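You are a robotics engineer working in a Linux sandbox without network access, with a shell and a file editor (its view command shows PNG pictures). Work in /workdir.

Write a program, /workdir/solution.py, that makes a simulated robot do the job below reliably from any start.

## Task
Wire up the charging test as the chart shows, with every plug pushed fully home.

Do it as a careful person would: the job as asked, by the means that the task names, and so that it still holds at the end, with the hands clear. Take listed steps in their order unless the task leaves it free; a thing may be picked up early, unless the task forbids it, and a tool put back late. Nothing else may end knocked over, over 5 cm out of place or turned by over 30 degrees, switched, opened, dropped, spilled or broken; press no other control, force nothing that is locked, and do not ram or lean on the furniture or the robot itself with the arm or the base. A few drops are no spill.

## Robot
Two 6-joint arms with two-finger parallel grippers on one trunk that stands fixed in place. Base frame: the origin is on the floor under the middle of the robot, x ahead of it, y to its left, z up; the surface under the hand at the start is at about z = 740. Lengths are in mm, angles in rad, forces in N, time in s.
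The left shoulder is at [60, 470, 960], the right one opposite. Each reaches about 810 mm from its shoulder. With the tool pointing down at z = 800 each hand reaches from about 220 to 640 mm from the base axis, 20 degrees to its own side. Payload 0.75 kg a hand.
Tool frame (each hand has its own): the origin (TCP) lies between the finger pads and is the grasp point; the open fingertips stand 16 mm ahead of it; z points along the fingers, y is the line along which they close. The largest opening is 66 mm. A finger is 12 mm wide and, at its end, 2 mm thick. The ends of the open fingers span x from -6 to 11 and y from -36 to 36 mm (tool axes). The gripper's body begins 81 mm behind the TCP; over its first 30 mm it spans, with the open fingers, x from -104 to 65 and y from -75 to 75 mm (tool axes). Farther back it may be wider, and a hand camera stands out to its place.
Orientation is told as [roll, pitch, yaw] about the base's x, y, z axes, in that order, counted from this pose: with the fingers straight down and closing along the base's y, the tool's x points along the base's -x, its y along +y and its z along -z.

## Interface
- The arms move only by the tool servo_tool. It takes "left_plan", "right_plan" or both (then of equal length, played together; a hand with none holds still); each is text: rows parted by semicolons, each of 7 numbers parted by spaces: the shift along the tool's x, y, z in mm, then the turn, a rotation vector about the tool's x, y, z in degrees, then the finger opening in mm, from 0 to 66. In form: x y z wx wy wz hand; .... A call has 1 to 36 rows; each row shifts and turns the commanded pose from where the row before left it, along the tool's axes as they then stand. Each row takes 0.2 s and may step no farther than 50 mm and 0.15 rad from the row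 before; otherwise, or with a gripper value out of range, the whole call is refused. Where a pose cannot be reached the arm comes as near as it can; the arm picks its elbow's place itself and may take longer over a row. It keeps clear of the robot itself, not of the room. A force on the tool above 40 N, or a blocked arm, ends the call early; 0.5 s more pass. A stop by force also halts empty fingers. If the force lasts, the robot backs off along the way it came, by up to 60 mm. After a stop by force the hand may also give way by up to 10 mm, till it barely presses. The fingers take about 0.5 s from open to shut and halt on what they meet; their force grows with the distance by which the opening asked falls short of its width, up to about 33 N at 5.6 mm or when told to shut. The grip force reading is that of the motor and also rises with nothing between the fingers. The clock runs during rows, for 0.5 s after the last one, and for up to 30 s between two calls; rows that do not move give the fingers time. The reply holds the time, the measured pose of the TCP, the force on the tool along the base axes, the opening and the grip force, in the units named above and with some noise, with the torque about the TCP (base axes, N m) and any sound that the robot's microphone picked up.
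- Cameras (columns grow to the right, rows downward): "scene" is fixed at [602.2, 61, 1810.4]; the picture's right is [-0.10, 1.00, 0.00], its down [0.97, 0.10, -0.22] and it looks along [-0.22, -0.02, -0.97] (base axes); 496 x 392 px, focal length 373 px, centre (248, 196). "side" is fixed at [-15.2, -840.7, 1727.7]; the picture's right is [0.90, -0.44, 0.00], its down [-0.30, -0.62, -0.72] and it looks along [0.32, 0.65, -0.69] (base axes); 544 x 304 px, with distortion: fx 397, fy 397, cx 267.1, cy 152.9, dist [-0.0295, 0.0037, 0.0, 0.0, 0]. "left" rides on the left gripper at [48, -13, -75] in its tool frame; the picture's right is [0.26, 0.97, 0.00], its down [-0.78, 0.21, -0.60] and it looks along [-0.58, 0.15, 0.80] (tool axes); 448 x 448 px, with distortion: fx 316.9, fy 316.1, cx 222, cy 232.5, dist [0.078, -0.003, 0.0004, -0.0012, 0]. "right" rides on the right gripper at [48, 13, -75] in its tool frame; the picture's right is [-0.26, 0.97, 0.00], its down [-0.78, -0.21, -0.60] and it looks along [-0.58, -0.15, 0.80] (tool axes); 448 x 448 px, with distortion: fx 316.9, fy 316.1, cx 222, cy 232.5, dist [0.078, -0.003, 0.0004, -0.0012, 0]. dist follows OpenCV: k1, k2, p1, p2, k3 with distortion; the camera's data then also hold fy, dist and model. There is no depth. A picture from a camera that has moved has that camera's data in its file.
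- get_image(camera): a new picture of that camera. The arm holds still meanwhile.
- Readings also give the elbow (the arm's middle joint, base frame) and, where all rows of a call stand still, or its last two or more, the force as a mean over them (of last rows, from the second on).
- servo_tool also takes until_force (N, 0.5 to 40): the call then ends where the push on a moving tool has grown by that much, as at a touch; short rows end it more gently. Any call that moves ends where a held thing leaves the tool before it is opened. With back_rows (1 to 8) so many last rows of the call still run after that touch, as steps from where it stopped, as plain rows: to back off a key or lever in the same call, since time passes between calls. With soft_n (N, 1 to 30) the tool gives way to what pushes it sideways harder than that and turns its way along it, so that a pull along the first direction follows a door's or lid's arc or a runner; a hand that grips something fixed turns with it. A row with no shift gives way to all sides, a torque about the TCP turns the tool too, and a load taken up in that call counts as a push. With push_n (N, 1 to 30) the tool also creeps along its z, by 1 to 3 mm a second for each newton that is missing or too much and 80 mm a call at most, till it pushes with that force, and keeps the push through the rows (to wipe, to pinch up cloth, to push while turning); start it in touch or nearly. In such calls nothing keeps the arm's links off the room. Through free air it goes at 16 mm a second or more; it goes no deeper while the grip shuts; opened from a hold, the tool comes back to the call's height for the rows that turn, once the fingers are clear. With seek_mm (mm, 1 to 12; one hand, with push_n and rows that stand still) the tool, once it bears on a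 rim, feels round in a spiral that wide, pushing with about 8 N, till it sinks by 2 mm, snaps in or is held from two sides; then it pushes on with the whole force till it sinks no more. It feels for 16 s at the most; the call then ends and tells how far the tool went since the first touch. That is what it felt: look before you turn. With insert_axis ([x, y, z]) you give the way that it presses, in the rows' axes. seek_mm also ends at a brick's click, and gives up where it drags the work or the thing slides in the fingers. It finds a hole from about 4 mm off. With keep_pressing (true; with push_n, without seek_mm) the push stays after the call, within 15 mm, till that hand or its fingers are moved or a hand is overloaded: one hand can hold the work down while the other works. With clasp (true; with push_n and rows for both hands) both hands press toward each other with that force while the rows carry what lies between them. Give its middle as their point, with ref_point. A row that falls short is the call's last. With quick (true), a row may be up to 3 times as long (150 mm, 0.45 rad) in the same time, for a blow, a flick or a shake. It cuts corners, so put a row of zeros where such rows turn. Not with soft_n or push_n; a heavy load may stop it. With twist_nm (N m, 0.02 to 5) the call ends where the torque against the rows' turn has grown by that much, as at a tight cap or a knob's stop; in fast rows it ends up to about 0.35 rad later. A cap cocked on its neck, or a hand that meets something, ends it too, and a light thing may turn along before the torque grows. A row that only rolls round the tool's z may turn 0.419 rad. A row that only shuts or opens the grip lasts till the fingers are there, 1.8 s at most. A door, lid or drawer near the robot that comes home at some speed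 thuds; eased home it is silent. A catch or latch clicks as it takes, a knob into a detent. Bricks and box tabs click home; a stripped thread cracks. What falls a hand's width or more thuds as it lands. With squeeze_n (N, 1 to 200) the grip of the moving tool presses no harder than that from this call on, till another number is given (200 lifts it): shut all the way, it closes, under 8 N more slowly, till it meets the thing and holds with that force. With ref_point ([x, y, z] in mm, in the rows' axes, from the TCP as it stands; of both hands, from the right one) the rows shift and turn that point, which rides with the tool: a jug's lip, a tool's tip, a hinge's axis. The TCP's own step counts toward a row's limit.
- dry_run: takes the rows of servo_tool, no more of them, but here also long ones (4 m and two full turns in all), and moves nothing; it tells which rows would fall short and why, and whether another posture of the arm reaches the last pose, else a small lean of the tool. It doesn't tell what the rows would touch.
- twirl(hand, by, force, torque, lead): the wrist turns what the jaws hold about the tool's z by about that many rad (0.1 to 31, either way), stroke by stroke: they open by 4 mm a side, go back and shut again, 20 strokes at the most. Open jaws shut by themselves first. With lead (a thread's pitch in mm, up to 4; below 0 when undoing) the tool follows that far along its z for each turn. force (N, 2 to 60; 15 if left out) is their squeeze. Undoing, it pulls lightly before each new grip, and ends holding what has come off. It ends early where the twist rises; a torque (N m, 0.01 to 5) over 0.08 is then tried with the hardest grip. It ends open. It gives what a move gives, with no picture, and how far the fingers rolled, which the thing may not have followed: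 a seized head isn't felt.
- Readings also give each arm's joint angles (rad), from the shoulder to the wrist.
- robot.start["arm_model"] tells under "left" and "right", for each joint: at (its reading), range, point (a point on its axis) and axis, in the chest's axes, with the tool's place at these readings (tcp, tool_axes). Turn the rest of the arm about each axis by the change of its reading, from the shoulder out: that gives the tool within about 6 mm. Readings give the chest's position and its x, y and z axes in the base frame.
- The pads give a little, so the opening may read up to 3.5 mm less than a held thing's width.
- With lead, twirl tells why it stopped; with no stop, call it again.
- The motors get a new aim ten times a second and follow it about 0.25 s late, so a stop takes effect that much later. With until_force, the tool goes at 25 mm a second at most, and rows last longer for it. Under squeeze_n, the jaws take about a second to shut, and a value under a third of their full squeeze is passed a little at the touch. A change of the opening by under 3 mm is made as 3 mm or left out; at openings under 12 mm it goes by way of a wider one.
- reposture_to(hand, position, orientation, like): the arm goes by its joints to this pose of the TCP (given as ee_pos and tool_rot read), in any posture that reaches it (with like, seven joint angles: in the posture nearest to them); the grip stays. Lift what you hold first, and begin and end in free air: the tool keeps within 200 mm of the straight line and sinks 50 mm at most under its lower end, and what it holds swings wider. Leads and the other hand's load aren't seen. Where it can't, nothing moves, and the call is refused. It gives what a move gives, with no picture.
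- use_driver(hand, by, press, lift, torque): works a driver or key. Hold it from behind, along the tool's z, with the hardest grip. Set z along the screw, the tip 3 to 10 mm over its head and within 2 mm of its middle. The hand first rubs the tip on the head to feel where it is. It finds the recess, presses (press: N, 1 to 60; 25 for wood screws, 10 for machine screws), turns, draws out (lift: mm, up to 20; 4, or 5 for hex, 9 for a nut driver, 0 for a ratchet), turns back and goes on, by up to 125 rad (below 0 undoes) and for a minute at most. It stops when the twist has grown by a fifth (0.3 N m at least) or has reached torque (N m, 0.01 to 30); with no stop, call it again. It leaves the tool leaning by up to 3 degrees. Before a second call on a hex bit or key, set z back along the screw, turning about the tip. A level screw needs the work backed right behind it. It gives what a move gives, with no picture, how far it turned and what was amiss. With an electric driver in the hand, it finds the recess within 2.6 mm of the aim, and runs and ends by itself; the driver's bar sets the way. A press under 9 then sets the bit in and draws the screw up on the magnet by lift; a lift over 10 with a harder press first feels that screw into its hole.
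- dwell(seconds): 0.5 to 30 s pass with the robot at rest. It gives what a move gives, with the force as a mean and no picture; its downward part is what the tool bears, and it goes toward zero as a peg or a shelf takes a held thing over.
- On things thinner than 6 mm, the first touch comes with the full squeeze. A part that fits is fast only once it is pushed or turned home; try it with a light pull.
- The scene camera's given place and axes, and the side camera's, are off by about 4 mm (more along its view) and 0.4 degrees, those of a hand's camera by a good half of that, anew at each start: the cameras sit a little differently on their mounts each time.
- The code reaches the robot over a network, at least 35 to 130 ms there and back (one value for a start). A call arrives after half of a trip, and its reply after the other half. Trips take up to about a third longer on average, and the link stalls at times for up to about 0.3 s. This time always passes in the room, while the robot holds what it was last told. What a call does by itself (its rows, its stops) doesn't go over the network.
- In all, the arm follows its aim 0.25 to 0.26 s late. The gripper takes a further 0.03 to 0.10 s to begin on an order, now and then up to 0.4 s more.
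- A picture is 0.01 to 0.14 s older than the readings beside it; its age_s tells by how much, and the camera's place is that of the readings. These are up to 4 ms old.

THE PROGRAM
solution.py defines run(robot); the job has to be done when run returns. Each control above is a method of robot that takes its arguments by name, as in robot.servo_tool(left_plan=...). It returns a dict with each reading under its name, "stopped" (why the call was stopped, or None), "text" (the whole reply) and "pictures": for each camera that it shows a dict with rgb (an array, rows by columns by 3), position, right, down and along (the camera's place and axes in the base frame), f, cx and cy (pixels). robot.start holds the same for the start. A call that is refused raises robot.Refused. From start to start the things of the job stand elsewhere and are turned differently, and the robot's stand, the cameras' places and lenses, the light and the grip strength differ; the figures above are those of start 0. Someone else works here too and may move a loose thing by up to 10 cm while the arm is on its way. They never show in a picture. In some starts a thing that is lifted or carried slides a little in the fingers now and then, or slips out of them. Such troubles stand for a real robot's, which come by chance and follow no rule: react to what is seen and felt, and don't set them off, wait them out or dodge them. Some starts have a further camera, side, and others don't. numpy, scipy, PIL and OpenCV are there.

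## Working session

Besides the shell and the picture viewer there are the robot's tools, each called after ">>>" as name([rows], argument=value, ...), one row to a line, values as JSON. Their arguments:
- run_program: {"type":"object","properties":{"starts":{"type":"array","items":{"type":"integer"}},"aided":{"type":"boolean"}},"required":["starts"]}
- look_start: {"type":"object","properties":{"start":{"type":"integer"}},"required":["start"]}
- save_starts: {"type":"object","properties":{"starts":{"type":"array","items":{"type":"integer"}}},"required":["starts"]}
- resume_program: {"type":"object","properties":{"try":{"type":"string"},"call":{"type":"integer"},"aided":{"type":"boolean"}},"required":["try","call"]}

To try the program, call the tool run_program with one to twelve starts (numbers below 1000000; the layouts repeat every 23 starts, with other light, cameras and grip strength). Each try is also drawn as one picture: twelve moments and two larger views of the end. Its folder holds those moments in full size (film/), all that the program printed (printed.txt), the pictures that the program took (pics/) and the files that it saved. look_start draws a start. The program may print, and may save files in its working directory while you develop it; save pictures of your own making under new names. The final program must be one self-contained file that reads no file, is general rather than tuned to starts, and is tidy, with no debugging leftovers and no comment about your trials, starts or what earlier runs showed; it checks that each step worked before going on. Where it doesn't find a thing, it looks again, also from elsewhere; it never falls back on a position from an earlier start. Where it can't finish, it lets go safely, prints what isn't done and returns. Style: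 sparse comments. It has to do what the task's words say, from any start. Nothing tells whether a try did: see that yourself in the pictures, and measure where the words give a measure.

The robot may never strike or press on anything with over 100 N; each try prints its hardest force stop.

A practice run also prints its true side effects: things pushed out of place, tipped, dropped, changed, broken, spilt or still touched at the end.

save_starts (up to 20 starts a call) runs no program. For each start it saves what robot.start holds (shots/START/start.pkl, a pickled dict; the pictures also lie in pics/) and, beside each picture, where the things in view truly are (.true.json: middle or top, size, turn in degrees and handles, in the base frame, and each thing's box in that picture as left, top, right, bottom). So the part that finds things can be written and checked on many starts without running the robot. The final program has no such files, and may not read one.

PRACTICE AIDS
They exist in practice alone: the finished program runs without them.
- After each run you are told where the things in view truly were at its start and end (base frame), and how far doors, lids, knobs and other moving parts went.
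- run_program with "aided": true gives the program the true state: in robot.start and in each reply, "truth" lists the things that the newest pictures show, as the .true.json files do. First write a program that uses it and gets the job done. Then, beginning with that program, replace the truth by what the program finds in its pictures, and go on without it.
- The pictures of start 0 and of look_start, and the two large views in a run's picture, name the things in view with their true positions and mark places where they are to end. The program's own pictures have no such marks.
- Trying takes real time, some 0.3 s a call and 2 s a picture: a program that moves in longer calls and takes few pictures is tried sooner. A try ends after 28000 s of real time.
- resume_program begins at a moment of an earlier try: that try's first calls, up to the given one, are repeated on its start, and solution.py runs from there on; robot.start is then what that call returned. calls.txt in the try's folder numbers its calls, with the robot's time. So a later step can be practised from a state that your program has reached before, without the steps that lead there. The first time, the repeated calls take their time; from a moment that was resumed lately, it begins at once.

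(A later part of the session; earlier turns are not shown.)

```bash
cd /workdir; cat src/d_find.py
```

```text
# ---------------------------------------------------------------- finding things

def find_row(view, floor):
    """How well the coloured devices match a picture, and the bench's place (x, y, z, yaw) in the base frame."""
    cell, (red, green, blue) = 4.0, np.moveaxis(view.soft, 2, 0)
    red, blue = (c / np.median(c / (green + 1)) for c in (red, blue))
    tints = {"red": red - 2 * green + np.minimum(blue, green), "green": green - np.maximum(red, blue),
             "yellow": np.minimum(red, green) - blue - np.abs(red - green), "blue": blue - 0.5 * (red + green)}
    level = np.maximum(np.maximum(red, green), blue) + 25
    xs, ys = np.arange(0, 1100, cell), np.arange(-1000, 1000, cell)
    uv = view.project(np.stack([*np.meshgrid(xs, ys, indexing="ij"), np.full((len(xs), len(ys)), floor + 45)], -1))
    maps = {k: np.clip(view.sample(uv, (t / level).astype(np.float32)) / 0.15 - 0.3, 0, 1) * view.shows(uv)
            for k, t in tints.items()}
    tops = [(k, 74, y, 74, 36) for k, y in PHONES.items()] + [("blue", 42, -218, 42, 42)]
    best = (-np.inf, None)
    for yaw in np.radians(np.arange(-30, 31, 2.0)):
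        local = np.stack(np.meshgrid(np.arange(-90, 91), np.arange(-110, 111), indexing="ij"), -1) * cell
        local, total = local @ turn(yaw)[:2, :2], 0
        for colour, x, y, a, b in tops:
            out = (np.abs(local - [x, y]) - [a, b]).max(-1)
            rim, around = (out < 0) & (out > -9), (out > 5) & (out < 18)
            kernel = (rim / rim.sum() - around / around.sum()).astype(np.float32)
            total = total + cv2.filter2D(maps[colour], -1, kernel, borderType=cv2.BORDER_CONSTANT) / len(tops)
        i, j = np.unravel_index(total.argmax(), total.shape)
        if total[i, j] > best[0]:
            best = float(total[i, j]), np.array([xs[i], ys[j], floor, yaw])
    return best


def sharpness(view, points):
    """Pixels per mm on the bench in the worst direction, less for a slanting look."""
    J = view.slopes(points)[..., :2]
    squares, area = (J * J).sum((-1, -2)) / 2, J[..., 0, 0] * J[..., 1, 1] - J[..., 0, 1] * J[..., 1, 0]
    least = np.sqrt(np.maximum(squares - np.sqrt(np.maximum(squares ** 2 - area ** 2, 0)), 0))
    return least * unit(view.pose[0] - points)[..., 2] * view.shows(view.project(points))


def choose_stations(cell, height):
    """Few hand poses whose pictures together show the bench in front of the devices: (arm, pose, y in view)."""
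    cells = np.array([[x, y, 0.0] for x in range(-290, 10, 20) for y in range(-480, 461, 20)] +
                     [[x, y + d, SOCKET_Z] for _, y, _ in SOCKETS.values() for x in (-35, -15, 5) for d in (-15, 0, 15)] * 2)
    options = []
    for arm in cell.arms.values():
        view = cell.frame(arm, View(cell.robot.start["pictures"][arm.name]))
        view.free = cv2.erode(view.free, np.ones((21, 21), np.uint8), borderValue=0)
        for x, y, tilt, yaw in itertools.product((-280, -220, -160, -100), range(-120, 481, 40), (-20, -8, 4, 16),
                                                 np.radians([0, -30, -60, -90])):
            pose = np.array([x, y * arm.side, height]), lean(tilt, yaw * arm.side)
            if arm.links.room(arm.postures(pose)[0]) > 0.2:
                view.pose = chain(pose, cell.belief.mount(arm))
                options.append((arm, pose, np.sqrt(np.clip((sharpness(view, cells) - 0.35) / 0.45, 0, 1))))
    gains, chosen = np.array([option[2] for option in options]), []

    def best(others):
        return int(np.maximum(gains, gains[others].max(0, initial=0)).sum(1).argmax())

    while len(chosen) < 10 and gains[chosen].max(0, initial=0).mean() < 0.99:
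        chosen.append(best(chosen))
        for i in 2 * list(range(len(chosen))):
            chosen[i] = best(chosen[:i] + chosen[i + 1:])
    log("stations", len(options), [(options[i][0].name, options[i][1][0]) for i in chosen], gains[chosen].max(0).mean())  #D
    stations = [(*options[i][:2], cells[gains[i] > 0.9, 1].mean()) for i in chosen]
    return sorted(stations, key=lambda s: (s[0].name, s[1][0][1] * s[0].side))


class Layer:
    """One picture laid flat on the bench, a cell per mm: how orange, how dark and how sharply seen."""
    CORNER, EXTENT = np.array([-360.0, -560.0]), (400, 1120)

    def __init__(self, view, solids):
        cells = np.dstack([np.moveaxis(np.indices(self.EXTENT), 0, -1) + self.CORNER, np.full(self.EXTENT, 3.0)])
        uv, coarse, self.view = view.project(cells), cells[2::4, 2::4], view
        behind = hidden(coarse.reshape(-1, 3), view.pose[0], solids + [[-3] * 3, [3] * 3]) | within(coarse.reshape(-1, 3), solids, 3)
        maps = np.dstack([sharpness(view, coarse), behind.reshape(coarse.shape[:2])])
        sharp, behind = np.moveaxis(cv2.resize(maps, self.EXTENT[::-1]), 2, 0)
        seen = view.shows(uv) & (behind < 0.5)
        self.quality = cv2.GaussianBlur(sharp, (0, 0), 6).astype(np.float32) * seen
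        flat = view.sample(uv, view.soft)
        bare = flat[seen & (cells[..., 0] > -250)]
        white = np.median(bare, 0) + 1 if len(bare) else np.ones(3, np.float32)
        view.soft, flat = view.soft * white.mean() / white, flat * white.mean() / white
        grey = np.where(seen, flat.max(2), 0)
        around = cv2.morphologyEx(grey, cv2.MORPH_CLOSE, np.ones((25, 25), np.uint8))
        self.orange = np.clip(orange(flat) / (flat[..., 0] + 20) / 0.28 - 0.2, 0, 1) * seen
        off_bench = np.clip(3 - 4 * around / white.mean(), 0, 0.6)
        self.dark = np.clip((around - grey) / (around + white.mean()) / 0.25 - 0.3, off_bench, 1) * seen * (1 - self.orange)
        self.flat = flat  #D

    @classmethod
    def index(cls, points):
        i = np.clip((points[..., :2] - cls.CORNER).round().astype(int), 0, np.array(cls.EXTENT) - 1)
        return i[..., 0], i[..., 1]

    def behind(self, points):
        """The cells that lie behind these points as the camera sees them."""
        eye = self.view.pose[0]
        return self.index(points + (points - eye) * (points[..., 2:] - 3) / (eye[2] - points[..., 2:]))

    def strangers(self, plug):
        """A map that is 1 where something other than this plug and its cord shows, 0 where nothing does, else NaN."""
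        own = np.zeros(self.EXTENT, np.uint8)
        body, cord = (np.array(self.behind(points), np.int32).T[:, ::-1].copy()
                      for points in (plug_corners(plug.kind, plug.pose, 1.2), plug.cord[:45]))
        cv2.fillConvexPoly(own, cv2.convexHull(body), 1)
        cv2.polylines(own, [cord], False, 1, 7)
        cv2.polylines(own, [cord[:4]], False, 1, 10)
        nose = self.behind(placed(np.array([plug.half * EX, (plug.half + plug.nose) * EX]), plug.pose))
        cv2.polylines(own, [np.array(nose, np.int32).T[:, ::-1].copy()], False, 1, round(2 * plug.half[1]))
        shows = np.maximum(self.orange * (1 if plug.kind == "round" else 1 - own), (self.dark - 0.33) * (1 - own))
        shows = cv2.dilate((shows > 0.3).astype(np.float32), np.ones((3, 3), np.uint8))
        return np.where((self.quality < 0.3) | (own > shows), np.nan, shows)


class Plug:
    def __init__(self, kind, pose, score=1.0, socket=None):
        self.kind, self.pose, self.score, self.socket = kind, pose, score, socket
        self.cord = self.mate = None
        self.half, _, self.nose = PLUGS[kind]

    def tail(self):
        return self.pose[0] - self.pose[1][:, 0] * self.half[0]

    def upright(self):
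        return abs(self.pose[1][2, 2]) > 0.7

    def level(self):
        return self.pose[0], turn(heading(self.pose[1]))

    def across(self):
        return 2 * self.half[1 if self.upright() else 2]

    def near(self, other):
        alike = (self.kind == "round") == (other.kind == "round")
        return alike and norm(self.pose[0] - other.pose[0]) < 8 and self.pose[1][:, 0] @ other.pose[1][:, 0] > 0.8

    def solid(self):
        return np.array([self.pose[0] - self.half, self.pose[0] + self.half])


def contrast(view, kind, pose):
    """How well a plug's outline parts its colour from the surroundings, from 0 to 1."""
    uv, normals = view.edges(*plug_outline(view, kind, pose))
    ok, size = view.shows(uv), view.focal[0] / norm(pose[0] - view.pose[0])
    if ok.mean() < 0.4:
        return 0.0
    inner, outer, far = (view.sample((uv + normals * d)[None, ok], view.soft)[0]
                         for d in (0.8 + 0.5 * size, -0.8 - 0.5 * size, -2 - 3 * size))
    if kind == "round":
        core = view.sample(view.project(placed(np.mgrid[-13:13:3, -2:3:2, 0:1].reshape(3, -1).T, pose))[None], view.soft)[0]
        filled = np.clip(4 - 5 * np.percentile(core.mean(1), 80) / np.percentile(far.mean(1) + 1, 70), 0, 1)
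        step = np.minimum((outer.mean(1) - inner.mean(1)) / (0.45 * np.median(far) + 5), filled)
    else:
        step = (orange(inner) / (inner[:, 0] + 20) - np.maximum(orange(outer) / (outer[:, 0] + 20), 0)) / 0.22
    return float(np.clip(step, 0, 1).mean())


def identify(view, kind, place, yaw, slack=2.0, search=0):
    """The plug of a kind, lying flat or on its side, that best explains the picture at a place."""
    found, R = [], np.kron(np.eye(2), turn(yaw))
    doubt = R @ np.diag(spread([slack, slack, 0.6], [2, 0.8, 8]) ** 2) @ R.T
    for roll in (0,) if kind == "round" else (0, 1):
        pose = np.r_[place[:2], PLUGS[kind][0][2 - roll]], turn(yaw) @ rod(EX * roll * math.pi / 2)
        pose = fit_plug(view, kind, pose, doubt, (5, 4, 3, 2, 2) if search else (3, 2, 2), search)[0]
        found.append(Plug(kind, pose, contrast(view, kind, pose) * (1 - 0.1 * roll)))
    return max(found, key=lambda plug: plug.score)


def cheapest_pairs(costs, count, missing):
    """The cheapest choice of count pairs (row, column) in which no index occurs twice."""
    @functools.lru_cache(None)
    def solve(free, left):
        if not left or len(free) < 2:
            return missing * left, ()
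        options = [solve(free[1:], left)]
        for j in free[1:]:
            pair = min((free[0], j), (j, free[0]), key=lambda p: costs[p])
            if costs[pair] < missing:
                total, rest = solve(tuple(k for k in free[1:] if k != j), left - 1)
                options.append((total + costs[pair], (pair, *rest)))
        return min(options)

    return solve(tuple(range(len(costs))), count)


class Survey:
    """The loose plugs on the bench and the cords between them, from pictures taken above it."""
    LENGTH, STEP = 296.0, 3.0

    def __init__(self, layers):
        self.layers, self.quality = layers, np.array([layer.quality for layer in layers])
        self.colours = {False: np.array([layer.orange for layer in layers]), True: np.array([layer.dark for layer in layers])}
        best = self.quality.argmax(0)[None]
        self.mosaic = {black: np.take_along_axis(maps, best, 0)[0] for black, maps in self.colours.items()}
        self.clutter = np.maximum(*self.mosaic.values())

    def blobs(self, black):
        """Places and headings of things shaped like a plug with a cord at one end."""
        grid, scores = np.moveaxis(np.indices((81, 81)), 0, -1) - 40.0, []
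        yaws = np.radians(np.arange(0, 360, 10))
        for side, yaw in itertools.product((8,) if black else (11, 8), yaws):
            x, y = np.moveaxis(grid @ turn(yaw)[:2, :2], 2, 0)
            y = np.abs(y)
            zones = [(1.0, (np.abs(x) < 13) & (y < side - 4)), (-0.6, (np.abs(x) < 13) & (y > side) & (y < side + 4)),
                     (0.15, (x < -17) & (x > -30) & (y < 1.5)), (-0.25, (x < -18) & (x > -26) & (y > 5) & (y < 9)),
                     (-0.3 - 0.35 * black, (x > 17 + 10 * black) & (x < 23 + 17 * black) & (y < 4))]
            scores.append(cv2.filter2D(self.mosaic[black], -1, sum(w * z / z.sum() for w, z in zones).astype(np.float32)))
        scores = np.array(scores)
        best = scores.max(0)
        peaks = np.argwhere((best > 0.55) & (best == cv2.dilate(best, np.ones((17, 17), np.uint8))))
        peaks = sorted(map(tuple, peaks), key=lambda p: -best[p])[:18]
        return [(p + Layer.CORNER, yaws[scores[:, p[0], p[1]].argmax() % len(yaws)]) for p in peaks]

    def candidates(self, kinds, closer):
        """For each thing that may be a plug, what it would be as either end of a lead; closer looks overrule."""
        found = []
        for place, yaw in self.blobs("round" in kinds):
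            cells = Layer.index(place + oval(0, 0, 16, 16))
            view = max(self.layers, key=lambda layer: layer.quality[cells].min() + layer.quality[cells].mean()).view
            ends = [identify(view, kind, place, yaw) for kind in kinds]
            if max(end.score for end in ends) > 0.45 and all(norm(ends[0].pose[0] - other[0].pose[0]) > 9 for other in found):
                found.append([next((seen for was, seen in closer if was.kind == end.kind and was.near(end)), end) for end in ends])
            log("   candidate", place, round(math.degrees(yaw)), [(round(p.score, 2), p.upright()) for p in ends])  #D
        return found

    def cord_at(self, points, z, black):
        """How much the pictures speak for a cord at these places and this height."""
        eyes = np.array([layer.view.pose[0] for layer in self.layers])[:, None]
        flat = points + (points - eyes[..., :2]) * (z - 3) / (eyes[..., 2:] - z)
        cells = np.arange(len(eyes))[:, None], *Layer.index(flat)
        weight = self.quality[cells] ** 8
        return ((self.colours[black][cells] * weight).sum(0) + 0.6e-5) / (weight.sum(0) + 1e-5)

    def trace(self, plug, ends):
        """The best smooth cord of the right length from a plug to each of the ends: its cost and its points."""
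        bends = np.radians([-24, -16, -10, -5, 0, 5, 10, 16, 24])
        place, way, cost = plug.tail()[None, :2], np.array([heading(plug.pose[1]) + math.pi]), np.zeros(1)
        rise, trail, best = plug.pose[0][2] - 4, [], []
        for length in np.arange(self.STEP, self.LENGTH + 40, self.STEP):
            z = 3 + rise * math.cos(min(length / 130, 1) * math.pi / 2) ** 2
            way = (way[:, None] + bends).ravel()
            place = np.repeat(place, len(bends), 0) + self.STEP * np.c_[np.cos(way), np.sin(way)]
            cost = (cost[:, None] + 5 * bends ** 2).ravel()
            order = np.argsort(cost)
            cell = np.c_[place / 1.5, way / 0.17][order].round().astype(int) @ [1000000, 1000, 1]
            keep = order[np.unique(cell, return_index=True)[1]]
            cost[keep] += 2 * (1 - self.cord_at(place[keep], z, plug.kind == "round")) ** 2
            keep = keep[np.argsort(cost[keep])[:1500]]
            keep = keep[cost[keep] < cost[keep[0]] + 16]
            place, way, cost = place[keep], way[keep], cost[keep]
            trail.append((place, z, keep // len(bends)))
            short = (length - self.LENGTH + 0.25 * rise) / (8 if plug.socket else 4)
            if len(trail) == 45:
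                best = [(min(50 + cost[0], 70), len(trail), 0)] * len(ends)
            for i, end in enumerate(ends if length > 200 else ()):
                total = cost + (norm(place - end.tail()[:2]) / 2.5) ** 2 + (wrap(way - heading(end.pose[1])) / 0.3) ** 2
                best[i] = min(best[i], (total.min() + 8 * math.log(1 + short ** 2 / 8), len(trail), total.argmin()))
        cords = []
        for _, count, i in best:
            points = []
            for places, z, parents in trail[count - 1::-1]:
                points.append([*places[i], z])
                i = parents[i]
            cords.append(np.array([plug.tail(), *points[::-1]]))
        return [option[0] for option in best], cords

    def leads(self, kinds, count, seated, before, closer):
        """Pairs the plugs up by their cords and by what lay there before; gives (end, end, margin) for each lead."""
        ends = [[plug if plug.kind == kind else None for kind in kinds] for plug in seated] + self.candidates(kinds, closer)
        plugs = [max(filter(None, options), key=lambda plug: plug.score) for options in ends]
        traces = [self.trace(plug, plugs) for plug in plugs]
        cords = np.array([trace[0] for trace in traces]).reshape(len(plugs), len(plugs))
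        cords[:, :len(seated)] = cords[:len(seated)].T - 40
        cords[:len(seated)] = cords[:, :len(seated)].T
        costs, olds = np.full(cords.shape, np.inf), []
        for old in before:
            places = [{i for i, plug in enumerate(plugs) if plug.near(end)} for end in old]
            olds += [places] * all(places)
        for i, j in itertools.permutations(range(len(ends)), 2):
            a, b = ends[i][0], ends[j][1]
            if a and b and not (a.socket and b.socket) and norm(a.tail() - b.tail()) < self.LENGTH:
                memory = sum((0, 10, -8)[bool(c & {i, j}) + bool(d & {i, j})] for c, d in olds)
                costs[i, j] = (cords[i, j] + cords[j, i]) / 2 + 30 * (2 - a.score - b.score) + memory
        total, chosen = cheapest_pairs(costs, count, 75)
        leads = []
        for i, j in chosen:
            others, a, b = costs.copy(), ends[i][0], ends[j][1]
            others[i, j] = others[j, i] = np.inf
            a.cord, b.cord = traces[i][1][j], traces[j][1][i]
            a.mate, b.mate = b, a
            for end in (a, b):
                if end.socket and len(end.cord) > 60:
                    end.mate.cord = end.cord[::-1]
            leads.append((a, b, cheapest_pairs(others, count, 75)[0] - total))
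            log("  lead", *[(p.socket or p.pose[0][:2].round(), round(math.degrees(heading(p.pose[1]))), round(p.score, 2)) for p in (a, b)], "cost %.0f margin %.0f" % (costs[i, j], leads[-1][2]))  #D
        sketch(self, leads)  #D
        return leads

    def litter(self, plug, poses):
        """Area in square mm of other plugs and cords around each place where a plug could be laid."""
        clutter, points = self.clutter.copy(), np.mgrid[-40:32:2, -22:23:2, 0:1].reshape(3, -1).T
        for line, width in ((plug.cord[:30], 7), (np.array([plug.tail(), 2 * plug.pose[0] - plug.tail()]), 19)):
            cv2.polylines(clutter, [np.array(Layer.index(line), np.int32).T[:, ::-1].copy()], False, 0, width)
        return [4 * clutter[Layer.index(placed(points, pose))].sum() for pose in poses]


class Surroundings:
    """The space near a plug that other plugs and cords may take up: what no picture shows to be empty."""

    def __init__(self, survey, plug, seated):
        points = np.mgrid[-130:131:2, -130:131:2, 2:56:2].reshape(3, -1).T + at_height(plug.pose, 0)[0]
        aloft = sum((norm(points - other.tail()) < 170 for other in seated), np.zeros(len(points)))
        points = points[(points[:, 0] < -3) & ((points[:, 2] < 11) | (aloft > 0))]
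        shown = np.zeros(len(points), bool)
        for layer in sorted(survey.layers, key=lambda layer: -layer.quality[Layer.index(plug.pose[0])]):
            state = layer.strangers(plug)[layer.behind(points)]
            points, shown = points[state != 0], (shown | (state == 1))[state != 0]
        stub = np.mgrid[-45:31:2, -2:3:2, -4:3:2].reshape(3, -1).T
        self.points = np.vstack([points[shown], *(other.tail() + stub for other in seated)])
        self.weights = 0.025 + 0.04 * ((self.points[:, 0] > -75) & (self.points[:, 2] > 15))

    def in_jaws(self, tool, width, opening):
        """About how many mm of cord the fingers would meet as they come in along their axis and shut."""
        x, y, z = placed(self.points, inverse(tool)).T
        depth, y = PINCH[2] - z, np.abs(y)
        swept = (depth > -2) & (depth < 55) & (np.abs(x - PINCH[0] + 0.085 * depth) < 6 + 0.29 * depth)
        return self.weights @ (swept & (y < opening / 2 + 2.5 + 0.435 * depth) & ((y > width / 2 - 2) | (depth < 8)))

    def over(self, plug, pose):
        """About how many mm of cord lie over a plug that is to be lifted from this pose."""
        x, y, z = placed(self.points, inverse(pose)).T
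        return self.weights @ ((x > -plug.half[0] - 8) & (x < plug.half[0] + plug.nose + 3) & (np.abs(y) < plug.half[1] + 3) & (z > 0))
```

```bash
cd /workdir; cat src/e_hand.py src/dbg.py
```

```text
# ---------------------------------------------------------------- handling plugs

LIFT, STAND_OFF, CORD = 62.0, 28.0, 4.0


class Grasp:
    """The tool's pose in the level frame of a plug that it pinches, on the body or so many steps down the cord.

    A plug that stands on its side is rolled by an angle as it is laid down, so that it falls flat.
    """

    def __init__(self, plug, tilt, flip=0, along=-2.0, space=7.0, steps=0, roll=0.0):
        R = lean(tilt, math.pi * flip)
        self.pose = np.array([along, 0, 3.9 * abs(math.sin(math.radians(tilt))) - 2.7]) - R @ PINCH, R
        self.plug, self.steps, self.width = plug, steps, CORD if steps else plug.across()
        self.opening, self.roll, self.mess = self.width + 2 * space, roll, 0.0
        self.cost = 0.08 * (40 - tilt) + flip + 0.15 * abs(along + 2) + 0.3 * (7 - space)
        if steps:
            self.cost += 0.15 * steps + (3 if plug.upright() else 7)
            dx, dy, _ = plug.cord[steps - 2] - plug.cord[steps + 2]
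            spot = np.r_[plug.cord[steps, :2], 3.3], turn(math.atan2(dy, dx))
            self.pose = chain(inverse(plug.level()), chain(spot, self.pose))
        self.how = tilt, flip, along, space, steps  #D

    def tool(self):
        return chain(self.plug.level(), self.pose)

    def among(self, surroundings):
        self.mess = surroundings.in_jaws(self.tool(), self.width, self.opening)
        self.cost += 1.5 * self.mess

    def slack(self, pose):
        """Whether the plug can be at this pose without tugging at its other end, if that is plugged in."""
        mate = self.plug.mate
        if not (mate and mate.socket):
            return True
        then, now = (norm(placed(PINCH, chain(p, self.pose))[:2] - mate.tail()[:2]) for p in (pose, self.plug.level()))
        return then < max(now + 1, 225 - 2.3 * self.steps)

    def fits(self, arm, pose=None):
        """Whether the arm has room to hold the plug so at a pose, by default where it lies."""
        tool = chain(pose or self.plug.level(), self.pose)
        return max(map(arm.links.room, arm.postures(tool))) > 0.06 and arm.cell.clear(arm, tool, self.opening, self.plug.socket)


class Way:
    """One arm's way to take a plug, slide it out, lift it and bring it to a goal."""

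    def __init__(self, arm, grasp, out, goal):
        goal = goal[0] + EZ * 2.5 * abs(grasp.roll), goal[1] @ rod(EX * grasp.roll)
        self.arm, self.grasp, self.out, self.goal, self.cost = arm, grasp, out, goal, math.inf
        if all(grasp.slack(pose) and grasp.fits(arm, shifted(pose, EZ * z)) for z in (0, 15, 30) for pose in (goal, out)):
            route = [backed(grasp.tool(), 40), grasp.tool()]
            route += [chain(pose, grasp.pose) for pose in (out, at_height(out, LIFT), at_height(goal, LIFT), goal)]
            ease, self.posture = max(((arm.ease(route, q), q) for q in arm.postures(raised(route[0]))), key=lambda o: o[0])
            if ease > 0.06:
                self.cost = grasp.cost + 20 * max(0, 0.25 - ease)


def holders(cell, grasps):
    """The arms and grasps that can take a plug where it lies, the best first."""
    return [(arm, grasp) for grasp in sorted(grasps, key=lambda grasp: grasp.cost) for arm in cell.arms.values() if grasp.fits(arm)]


def best_way(options, goal, outs=None):
    """The cheapest way for one of the holders; outs are (cost, pose) from which the plug may be lifted."""
    best = None
    for arm, grasp in options:
        if best and grasp.cost >= best.cost:
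            break
        for extra, out in (outs or [(0, grasp.plug.level())]) if grasp.fits(arm, goal) else ():
            way = Way(arm, grasp, out, goal)
            way.cost += extra / (1 + grasp.steps / 8)
            if way.cost < math.inf:
                best = way if not best or way.cost < best.cost else best
                break
    return best


def ways_out(plug, surroundings):
    """Poses to slide a plug to before it is lifted, with a cost for what lies over it there."""
    start, outs = plug.level(), []
    for slide in [0 * EX] + [-unit(start[1][:, 0] + EX * k) * far for k in (0, 1.5) for far in (28, 50, 75)]:
        pose = shifted(start, slide + EZ * 2 * slide.any())
        outs.append((0.6 * surroundings.over(plug, pose) + 0.04 * norm(slide), pose))
    return sorted(outs, key=lambda out: out[0])


class Hold:
    """A plug in a hand; held is its pose in the tool frame."""

    def __init__(self, arm, grasp, held):
        self.cell, self.arm, self.plug, self.width, self.held = arm.cell, arm, grasp.plug, grasp.width, held
        self.reach, self.pops = self.plug.half[0] + self.plug.nose, self.cell.pops

    def pose(self):
        return chain(self.arm.pose(), self.held)

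    def tool(self, pose):
        return chain(pose, inverse(self.held))

    def lost(self):
        return self.arm.width < self.width - 4.5

    def move(self, *poses, **how):
        reply = self.arm.move(*map(self.tool, poses), **how)
        if self.lost():
            raise Trouble("the plug slipped out of the fingers")
        return reply

    def carry(self, *poses, step):
        self.move(*poses, step=step, rest=1)
        if self.cell.pops > self.pops:
            raise Trouble("another plug was pulled out")

    def look(self, mm=0.0, degrees=()):
        """Finds where the hand is against the devices and, within that play, how the plug lies in the fingers."""
        view, pose = self.cell.frame(self.arm, self.cell.picture(self.arm.name)), self.pose()
        if mm:
            pose = self.refit(view, pose, spread(mm, degrees))
            self.held = chain(inverse(self.arm.pose()), pose)
        view.cover(plug_corners(self.plug.kind, pose), 3)
        self.cell.absorb(view, self.arm)

    def refit(self, view, before, play):
        R = np.kron(np.eye(2), before[1])

        def fit(sigma, reaches):
            return fit_plug(view, self.plug.kind, before, R @ np.diag(sigma ** 2) @ R.T, reaches)[::2]

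        pose, share = fit(play, (6, 4, 3, 2, 2))
        log("   hand %.2f" % share, show(gap(pose, before)), "w", self.arm.width)  #D
        if share < 0.7:
            slid = fit(spread([4, 0.5, 2], [2, 8, 2]), (22, 14, 8, 4, 2, 2))
            log("   wide %.2f" % slid[1], show(gap(slid[0], before)))  #D
            if slid[1] > max(share + 0.2, 0.85 if self.plug.kind == "round" and share > 0.35 else 0.55):
                pose, share = slid
        snap(view, "hand", [plug_outline(view, self.plug.kind, pose)[0]])  #D
        if share < 0.35:
            raise Trouble("the plug cannot be made out in the fingers")
        return pose

    def facing(self, socket, depth, aside=np.zeros(3)):
        """The plug's pose with its tip that deep in a socket."""
        return chain(self.cell.belief.socket(socket), (EX * (depth - self.reach) + aside, np.eye(3)))

    def tip(self, socket):
        """Where the tip is in the socket's frame."""
        return chain(inverse(self.cell.belief.socket(socket)), chain(self.pose(), (EX * self.reach, np.eye(3))))[0]

    def back_phone(self, socket, aside):
        """Slides a phone that sits forward in its cradle against the back stop."""
        belief, part = self.cell.belief, SOCKETS[socket][2]
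        if part and belief.phones()[part - 1, 0] < -2:
            log("back phone", belief.phones()[part - 1])  #D
            self.move(self.facing(socket, -4, aside))
            self.move(self.facing(socket, 0, aside), step=1.5, push=3, ramp=2)
            belief.x[1 + 3 * part] = 0
            belief.loosen(part, [1.5, 0.5, 0.005])
            self.move(self.facing(socket, 0, aside), step=2.5, push=5, ramp=2)
            log("backed", self.tip(socket))  #D
            self.move(self.facing(socket, -7), step=4, ramp=2)
            self.look()

    def touch(self, socket, aside):
        """Lines the tip up just before the socket and goes on, without a push, till it is held back."""
        tip = placed(EX * self.reach, self.held)
        self.arm.settle(self.tool(self.facing(socket, -3.5, aside)), tip, 0.7, 3, (0.25, 1, 1))
        log("  lined", self.tip(socket) - aside)  #D
        for depth in (2.0, 5.0, 8.0):
            self.move(self.facing(socket, depth, aside), step=1.2, learn=False)
            log("  touch", depth, self.tip(socket) - aside, self.arm.force)  #D
            if self.tip(socket)[0] - aside[0] < depth - 0.8:
                break

    def press(self, socket, inside=False):
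        """Pushes harder for as long as the plug goes in; tells whether it seems to be home."""
        snaps, depths = self.cell.snaps, []
        for force in (10, 15, 19, 23, 27, 31):
            reply = self.move(shifted(self.pose(), EX * 0.8), push=force, ramp=3 if force == 10 else 2)
            depths.append(self.tip(socket)[0])
            log("   press", force, self.tip(socket), self.arm.force)  #D
            if self.cell.snaps > snaps:
                return True
            if reply["stopped"] or force >= 19 and not inside and depths[-1] < depths[0] + 0.06 * force - 0.25:
                break
        return depths[-1] > max(depths[0] + 4, self.plug.nose - 1)

    def insert(self, socket):
        """Sets the tip on the socket and pushes the plug home; after a miss it backs off and aims anew.

        Pictures tell least about the plug's distance from the camera; the depth at which a miss ends makes up for that.
        """
        beyond, snaps, black = 0.0, self.cell.snaps, self.plug.kind == "round"
        for attempt, aim in enumerate(pairs(0, 0, 0, 0, 0, -1, 0, 1, 1.2, 0, -1.2, 0, 0, -2, 0, 2)):
            if not attempt or black:
                self.move(self.facing(socket, -STAND_OFF), step=25, ramp=2 * self.arm.load.any(), rest=1)
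                self.look(0.5, [1, 2, 1])
            self.move(self.facing(socket, -15), self.facing(socket, -7), step=8, ramp=2 * self.arm.load.any())
            self.look(0.3 * (not black), [0.5, 1.5, 0.5])
            tool = self.tool(self.facing(socket, self.plug.nose - 2 + beyond))
            if self.arm.ease([tool]) < 0.02 or not self.cell.clear(self.arm, tool, self.width, socket):
                raise Trouble("the plug sits askew in the fingers")
            sight = placed(EX * self.reach, self.pose()) - self.cell.belief.camera(self.arm)[0]
            aside = np.r_[0, aim] + beyond * EX + np.clip(0.7 * beyond * sight / sight[0], -2.5, 2.5) * [0, 1, 1]
            self.back_phone(socket, aside)
            self.touch(socket, aside)
            log("  tap aim", aside)  #D
            if self.cell.snaps > snaps or self.press(socket):
                return
            beyond += (np.clip(self.tip(socket)[0] - 1.3, -4, 7) - beyond) / (attempt + 1) ** 0.5
        raise Trouble("the plug does not go in")

    def release(self):
        """Drops the push, opens the fingers and draws them back."""
        arm = self.arm
        if arm.load.any():
            arm.move(arm.pose(), ramp=4)
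        arm.grip(self.width + 11)
        arm.move(backed(arm.pose(), 36), step=12, rest=1)

    def lay(self, pose):
        self.move(at_height(self.pose(), LIFT), at_height(pose, LIFT), shifted(pose, EZ * 8), step=25)
        self.move(shifted(pose, EZ * 1.5), step=3)
        self.release()


def pinch(arm, grasp):
    """Closes in along the fingers on a plug that has just been seen, and shuts them."""
    cell, plug, take = arm.cell, grasp.plug, grasp.tool()
    arm.settle(backed(take, 13), within=1.8, tries=3)
    arm.move(shifted(take, EZ * 2.5), step=3)
    arm.settle(shifted(take, EZ * 2.5), within=1.4, tries=2, axes=(1, 1, 0.4))
    arm.move(take, step=1.3, learn=False)
    if placed(PINCH, arm.pose())[2] > placed(PINCH, take)[2] + 1.2 and arm.force[2] < 9:
        arm.move(shifted(take, -EZ * 0.7), learn=False)
    miss, held = np.abs(placed(PINCH, chain(inverse(take), arm.pose())) - PINCH), inverse(grasp.pose)
    if norm(miss * [1, 0.8, 1]) > 5:
        raise Trouble("the fingers did not come down around the plug")
    if not grasp.steps:
        view, R = cell.frame(arm, cell.picture(arm.name)), np.kron(np.eye(2), plug.level()[1])
        doubt = R @ np.diag(spread([1.2, 1.2, 0.7], [1, 0.5, 2]) ** 2) @ R.T
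        pose, _, share = fit_plug(view, plug.kind, plug.pose, doubt, (7, 4, 3, 2, 2))
        log("  at miss %.1f share %.2f" % (norm(miss), share), show(gap(pose, plug.pose)), show(gap(arm.pose(), take)), arm.force)  #D
        snap(view, "at", [plug_outline(view, plug.kind, pose)[0]])  #D
        if share < 0.3:
            raise Trouble("the plug is not between the fingers")
        place, R = chain(inverse(arm.pose()), (pose[0], turn(heading(pose[1]))))
        held = place * [1, 0, 1], rod(EY * unrod(R @ held[1].T)[1]) @ held[1]
    arm.grip(0)
    log("  width", arm.width, grasp.width)  #D
    return Hold(arm, grasp, held)


import pickle, time, os
np.set_printoptions(linewidth=220, suppress=True, precision=2)
REC = []
def log(*a, **k):
    with open('say.txt', 'a') as f: print('[%d]' % len(REC), *a, file=f, **k)
def record(cell, tool, arguments, reply):
    r = dict(reply); r['tool'] = tool; r['args'] = arguments; r['x'] = cell.belief.x.copy()
    r['aim'] = {h: (a.aim.copy(), a.q.copy(), np.array(a.friction(a.q)[0]-a.q+np.outer([-1,1],a.friction(a.q)[1]))) for h, a in cell.arms.items()}
    r['mount'] = {h: a.mount for h, a in cell.arms.items()}; r['width'] = {h: a.width for h, a in cell.arms.items()}; r['doubt'] = cell.belief.doubt.copy() if r['pictures'] else None
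    r['seated'] = set(cell.seated); REC.append(r)
    odd = [l for l in reply['text'].split('\n') if not l.startswith(('left', 'right', 'chest', 'clock', 'taken', 'stops so'))]
    if odd or reply['stopped']: log('REPLY', reply['stopped'], odd)
def show(d): return d*[1,1,1,57.3,57.3,57.3]
def sketch(sv, leads):
    if not hasattr(sv,'im'):
        b=sv.quality.argmax(0)
        sv.im=(np.take_along_axis(np.array([l.flat for l in sv.layers]),b[None,...,None],0)[0]*(sv.quality.max(0)>0)[...,None]).clip(0,255).astype(np.uint8)[...,::-1].copy()
    im=sv.im
    line=lambda c,closed,col:cv2.polylines(im,[((c-Layer.CORNER)[:,::-1]*16).astype(np.int32)],closed,col,1,cv2.LINE_AA,4)
    for lead,col in zip(leads,[(255,0,0),(0,150,0),(255,0,255),(0,0,0)]):
        if lead[0].kind=='round': col=(255,255,0)
        for q in lead[:2]:
            c=np.array([[1,1],[1,-1],[-1,-1],[-1,1]])*q.half[:2];line(np.r_[c[:1],[[q.half[0]+q.nose,0]],c[1:]]@q.level()[1][:2,:2].T+q.pose[0][:2],True,col)
        line(lead[0].cord[:,:2],False,col)
    sv.picture=im[::-1,::-1]
    if REC: cv2.imwrite('s_%04d_survey.jpg'%len(REC),sv.picture,[1,88])
def snap(view, name, points=None, scale=2):
    im = cv2.resize(view.rgb[..., ::-1], None, fx=scale, fy=scale, interpolation=cv2.INTER_CUBIC)
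    for k, P in enumerate(points or []):
        if len(P):
            for u in view.project(np.array(P)).clip(-999,999): cv2.circle(im, tuple(int(v) for v in ((u + .5) * scale - .5) * 16), 12, [(255, 0, 255), (0, 255, 0), (255, 255, 0), (0, 0, 255)][k % 4], -1, cv2.LINE_AA, 4)
    cv2.imwrite('s_%04d_%s.jpg' % (len(REC), name), im[::-1, ::-1], [1, 88])
_run = run
def run(robot):
    try: _run(robot)
    except Exception:
        import traceback; log(traceback.format_exc()); raise
    finally:
        pickle.dump([robot.start] + REC, open('log.pkl', 'wb'))
```

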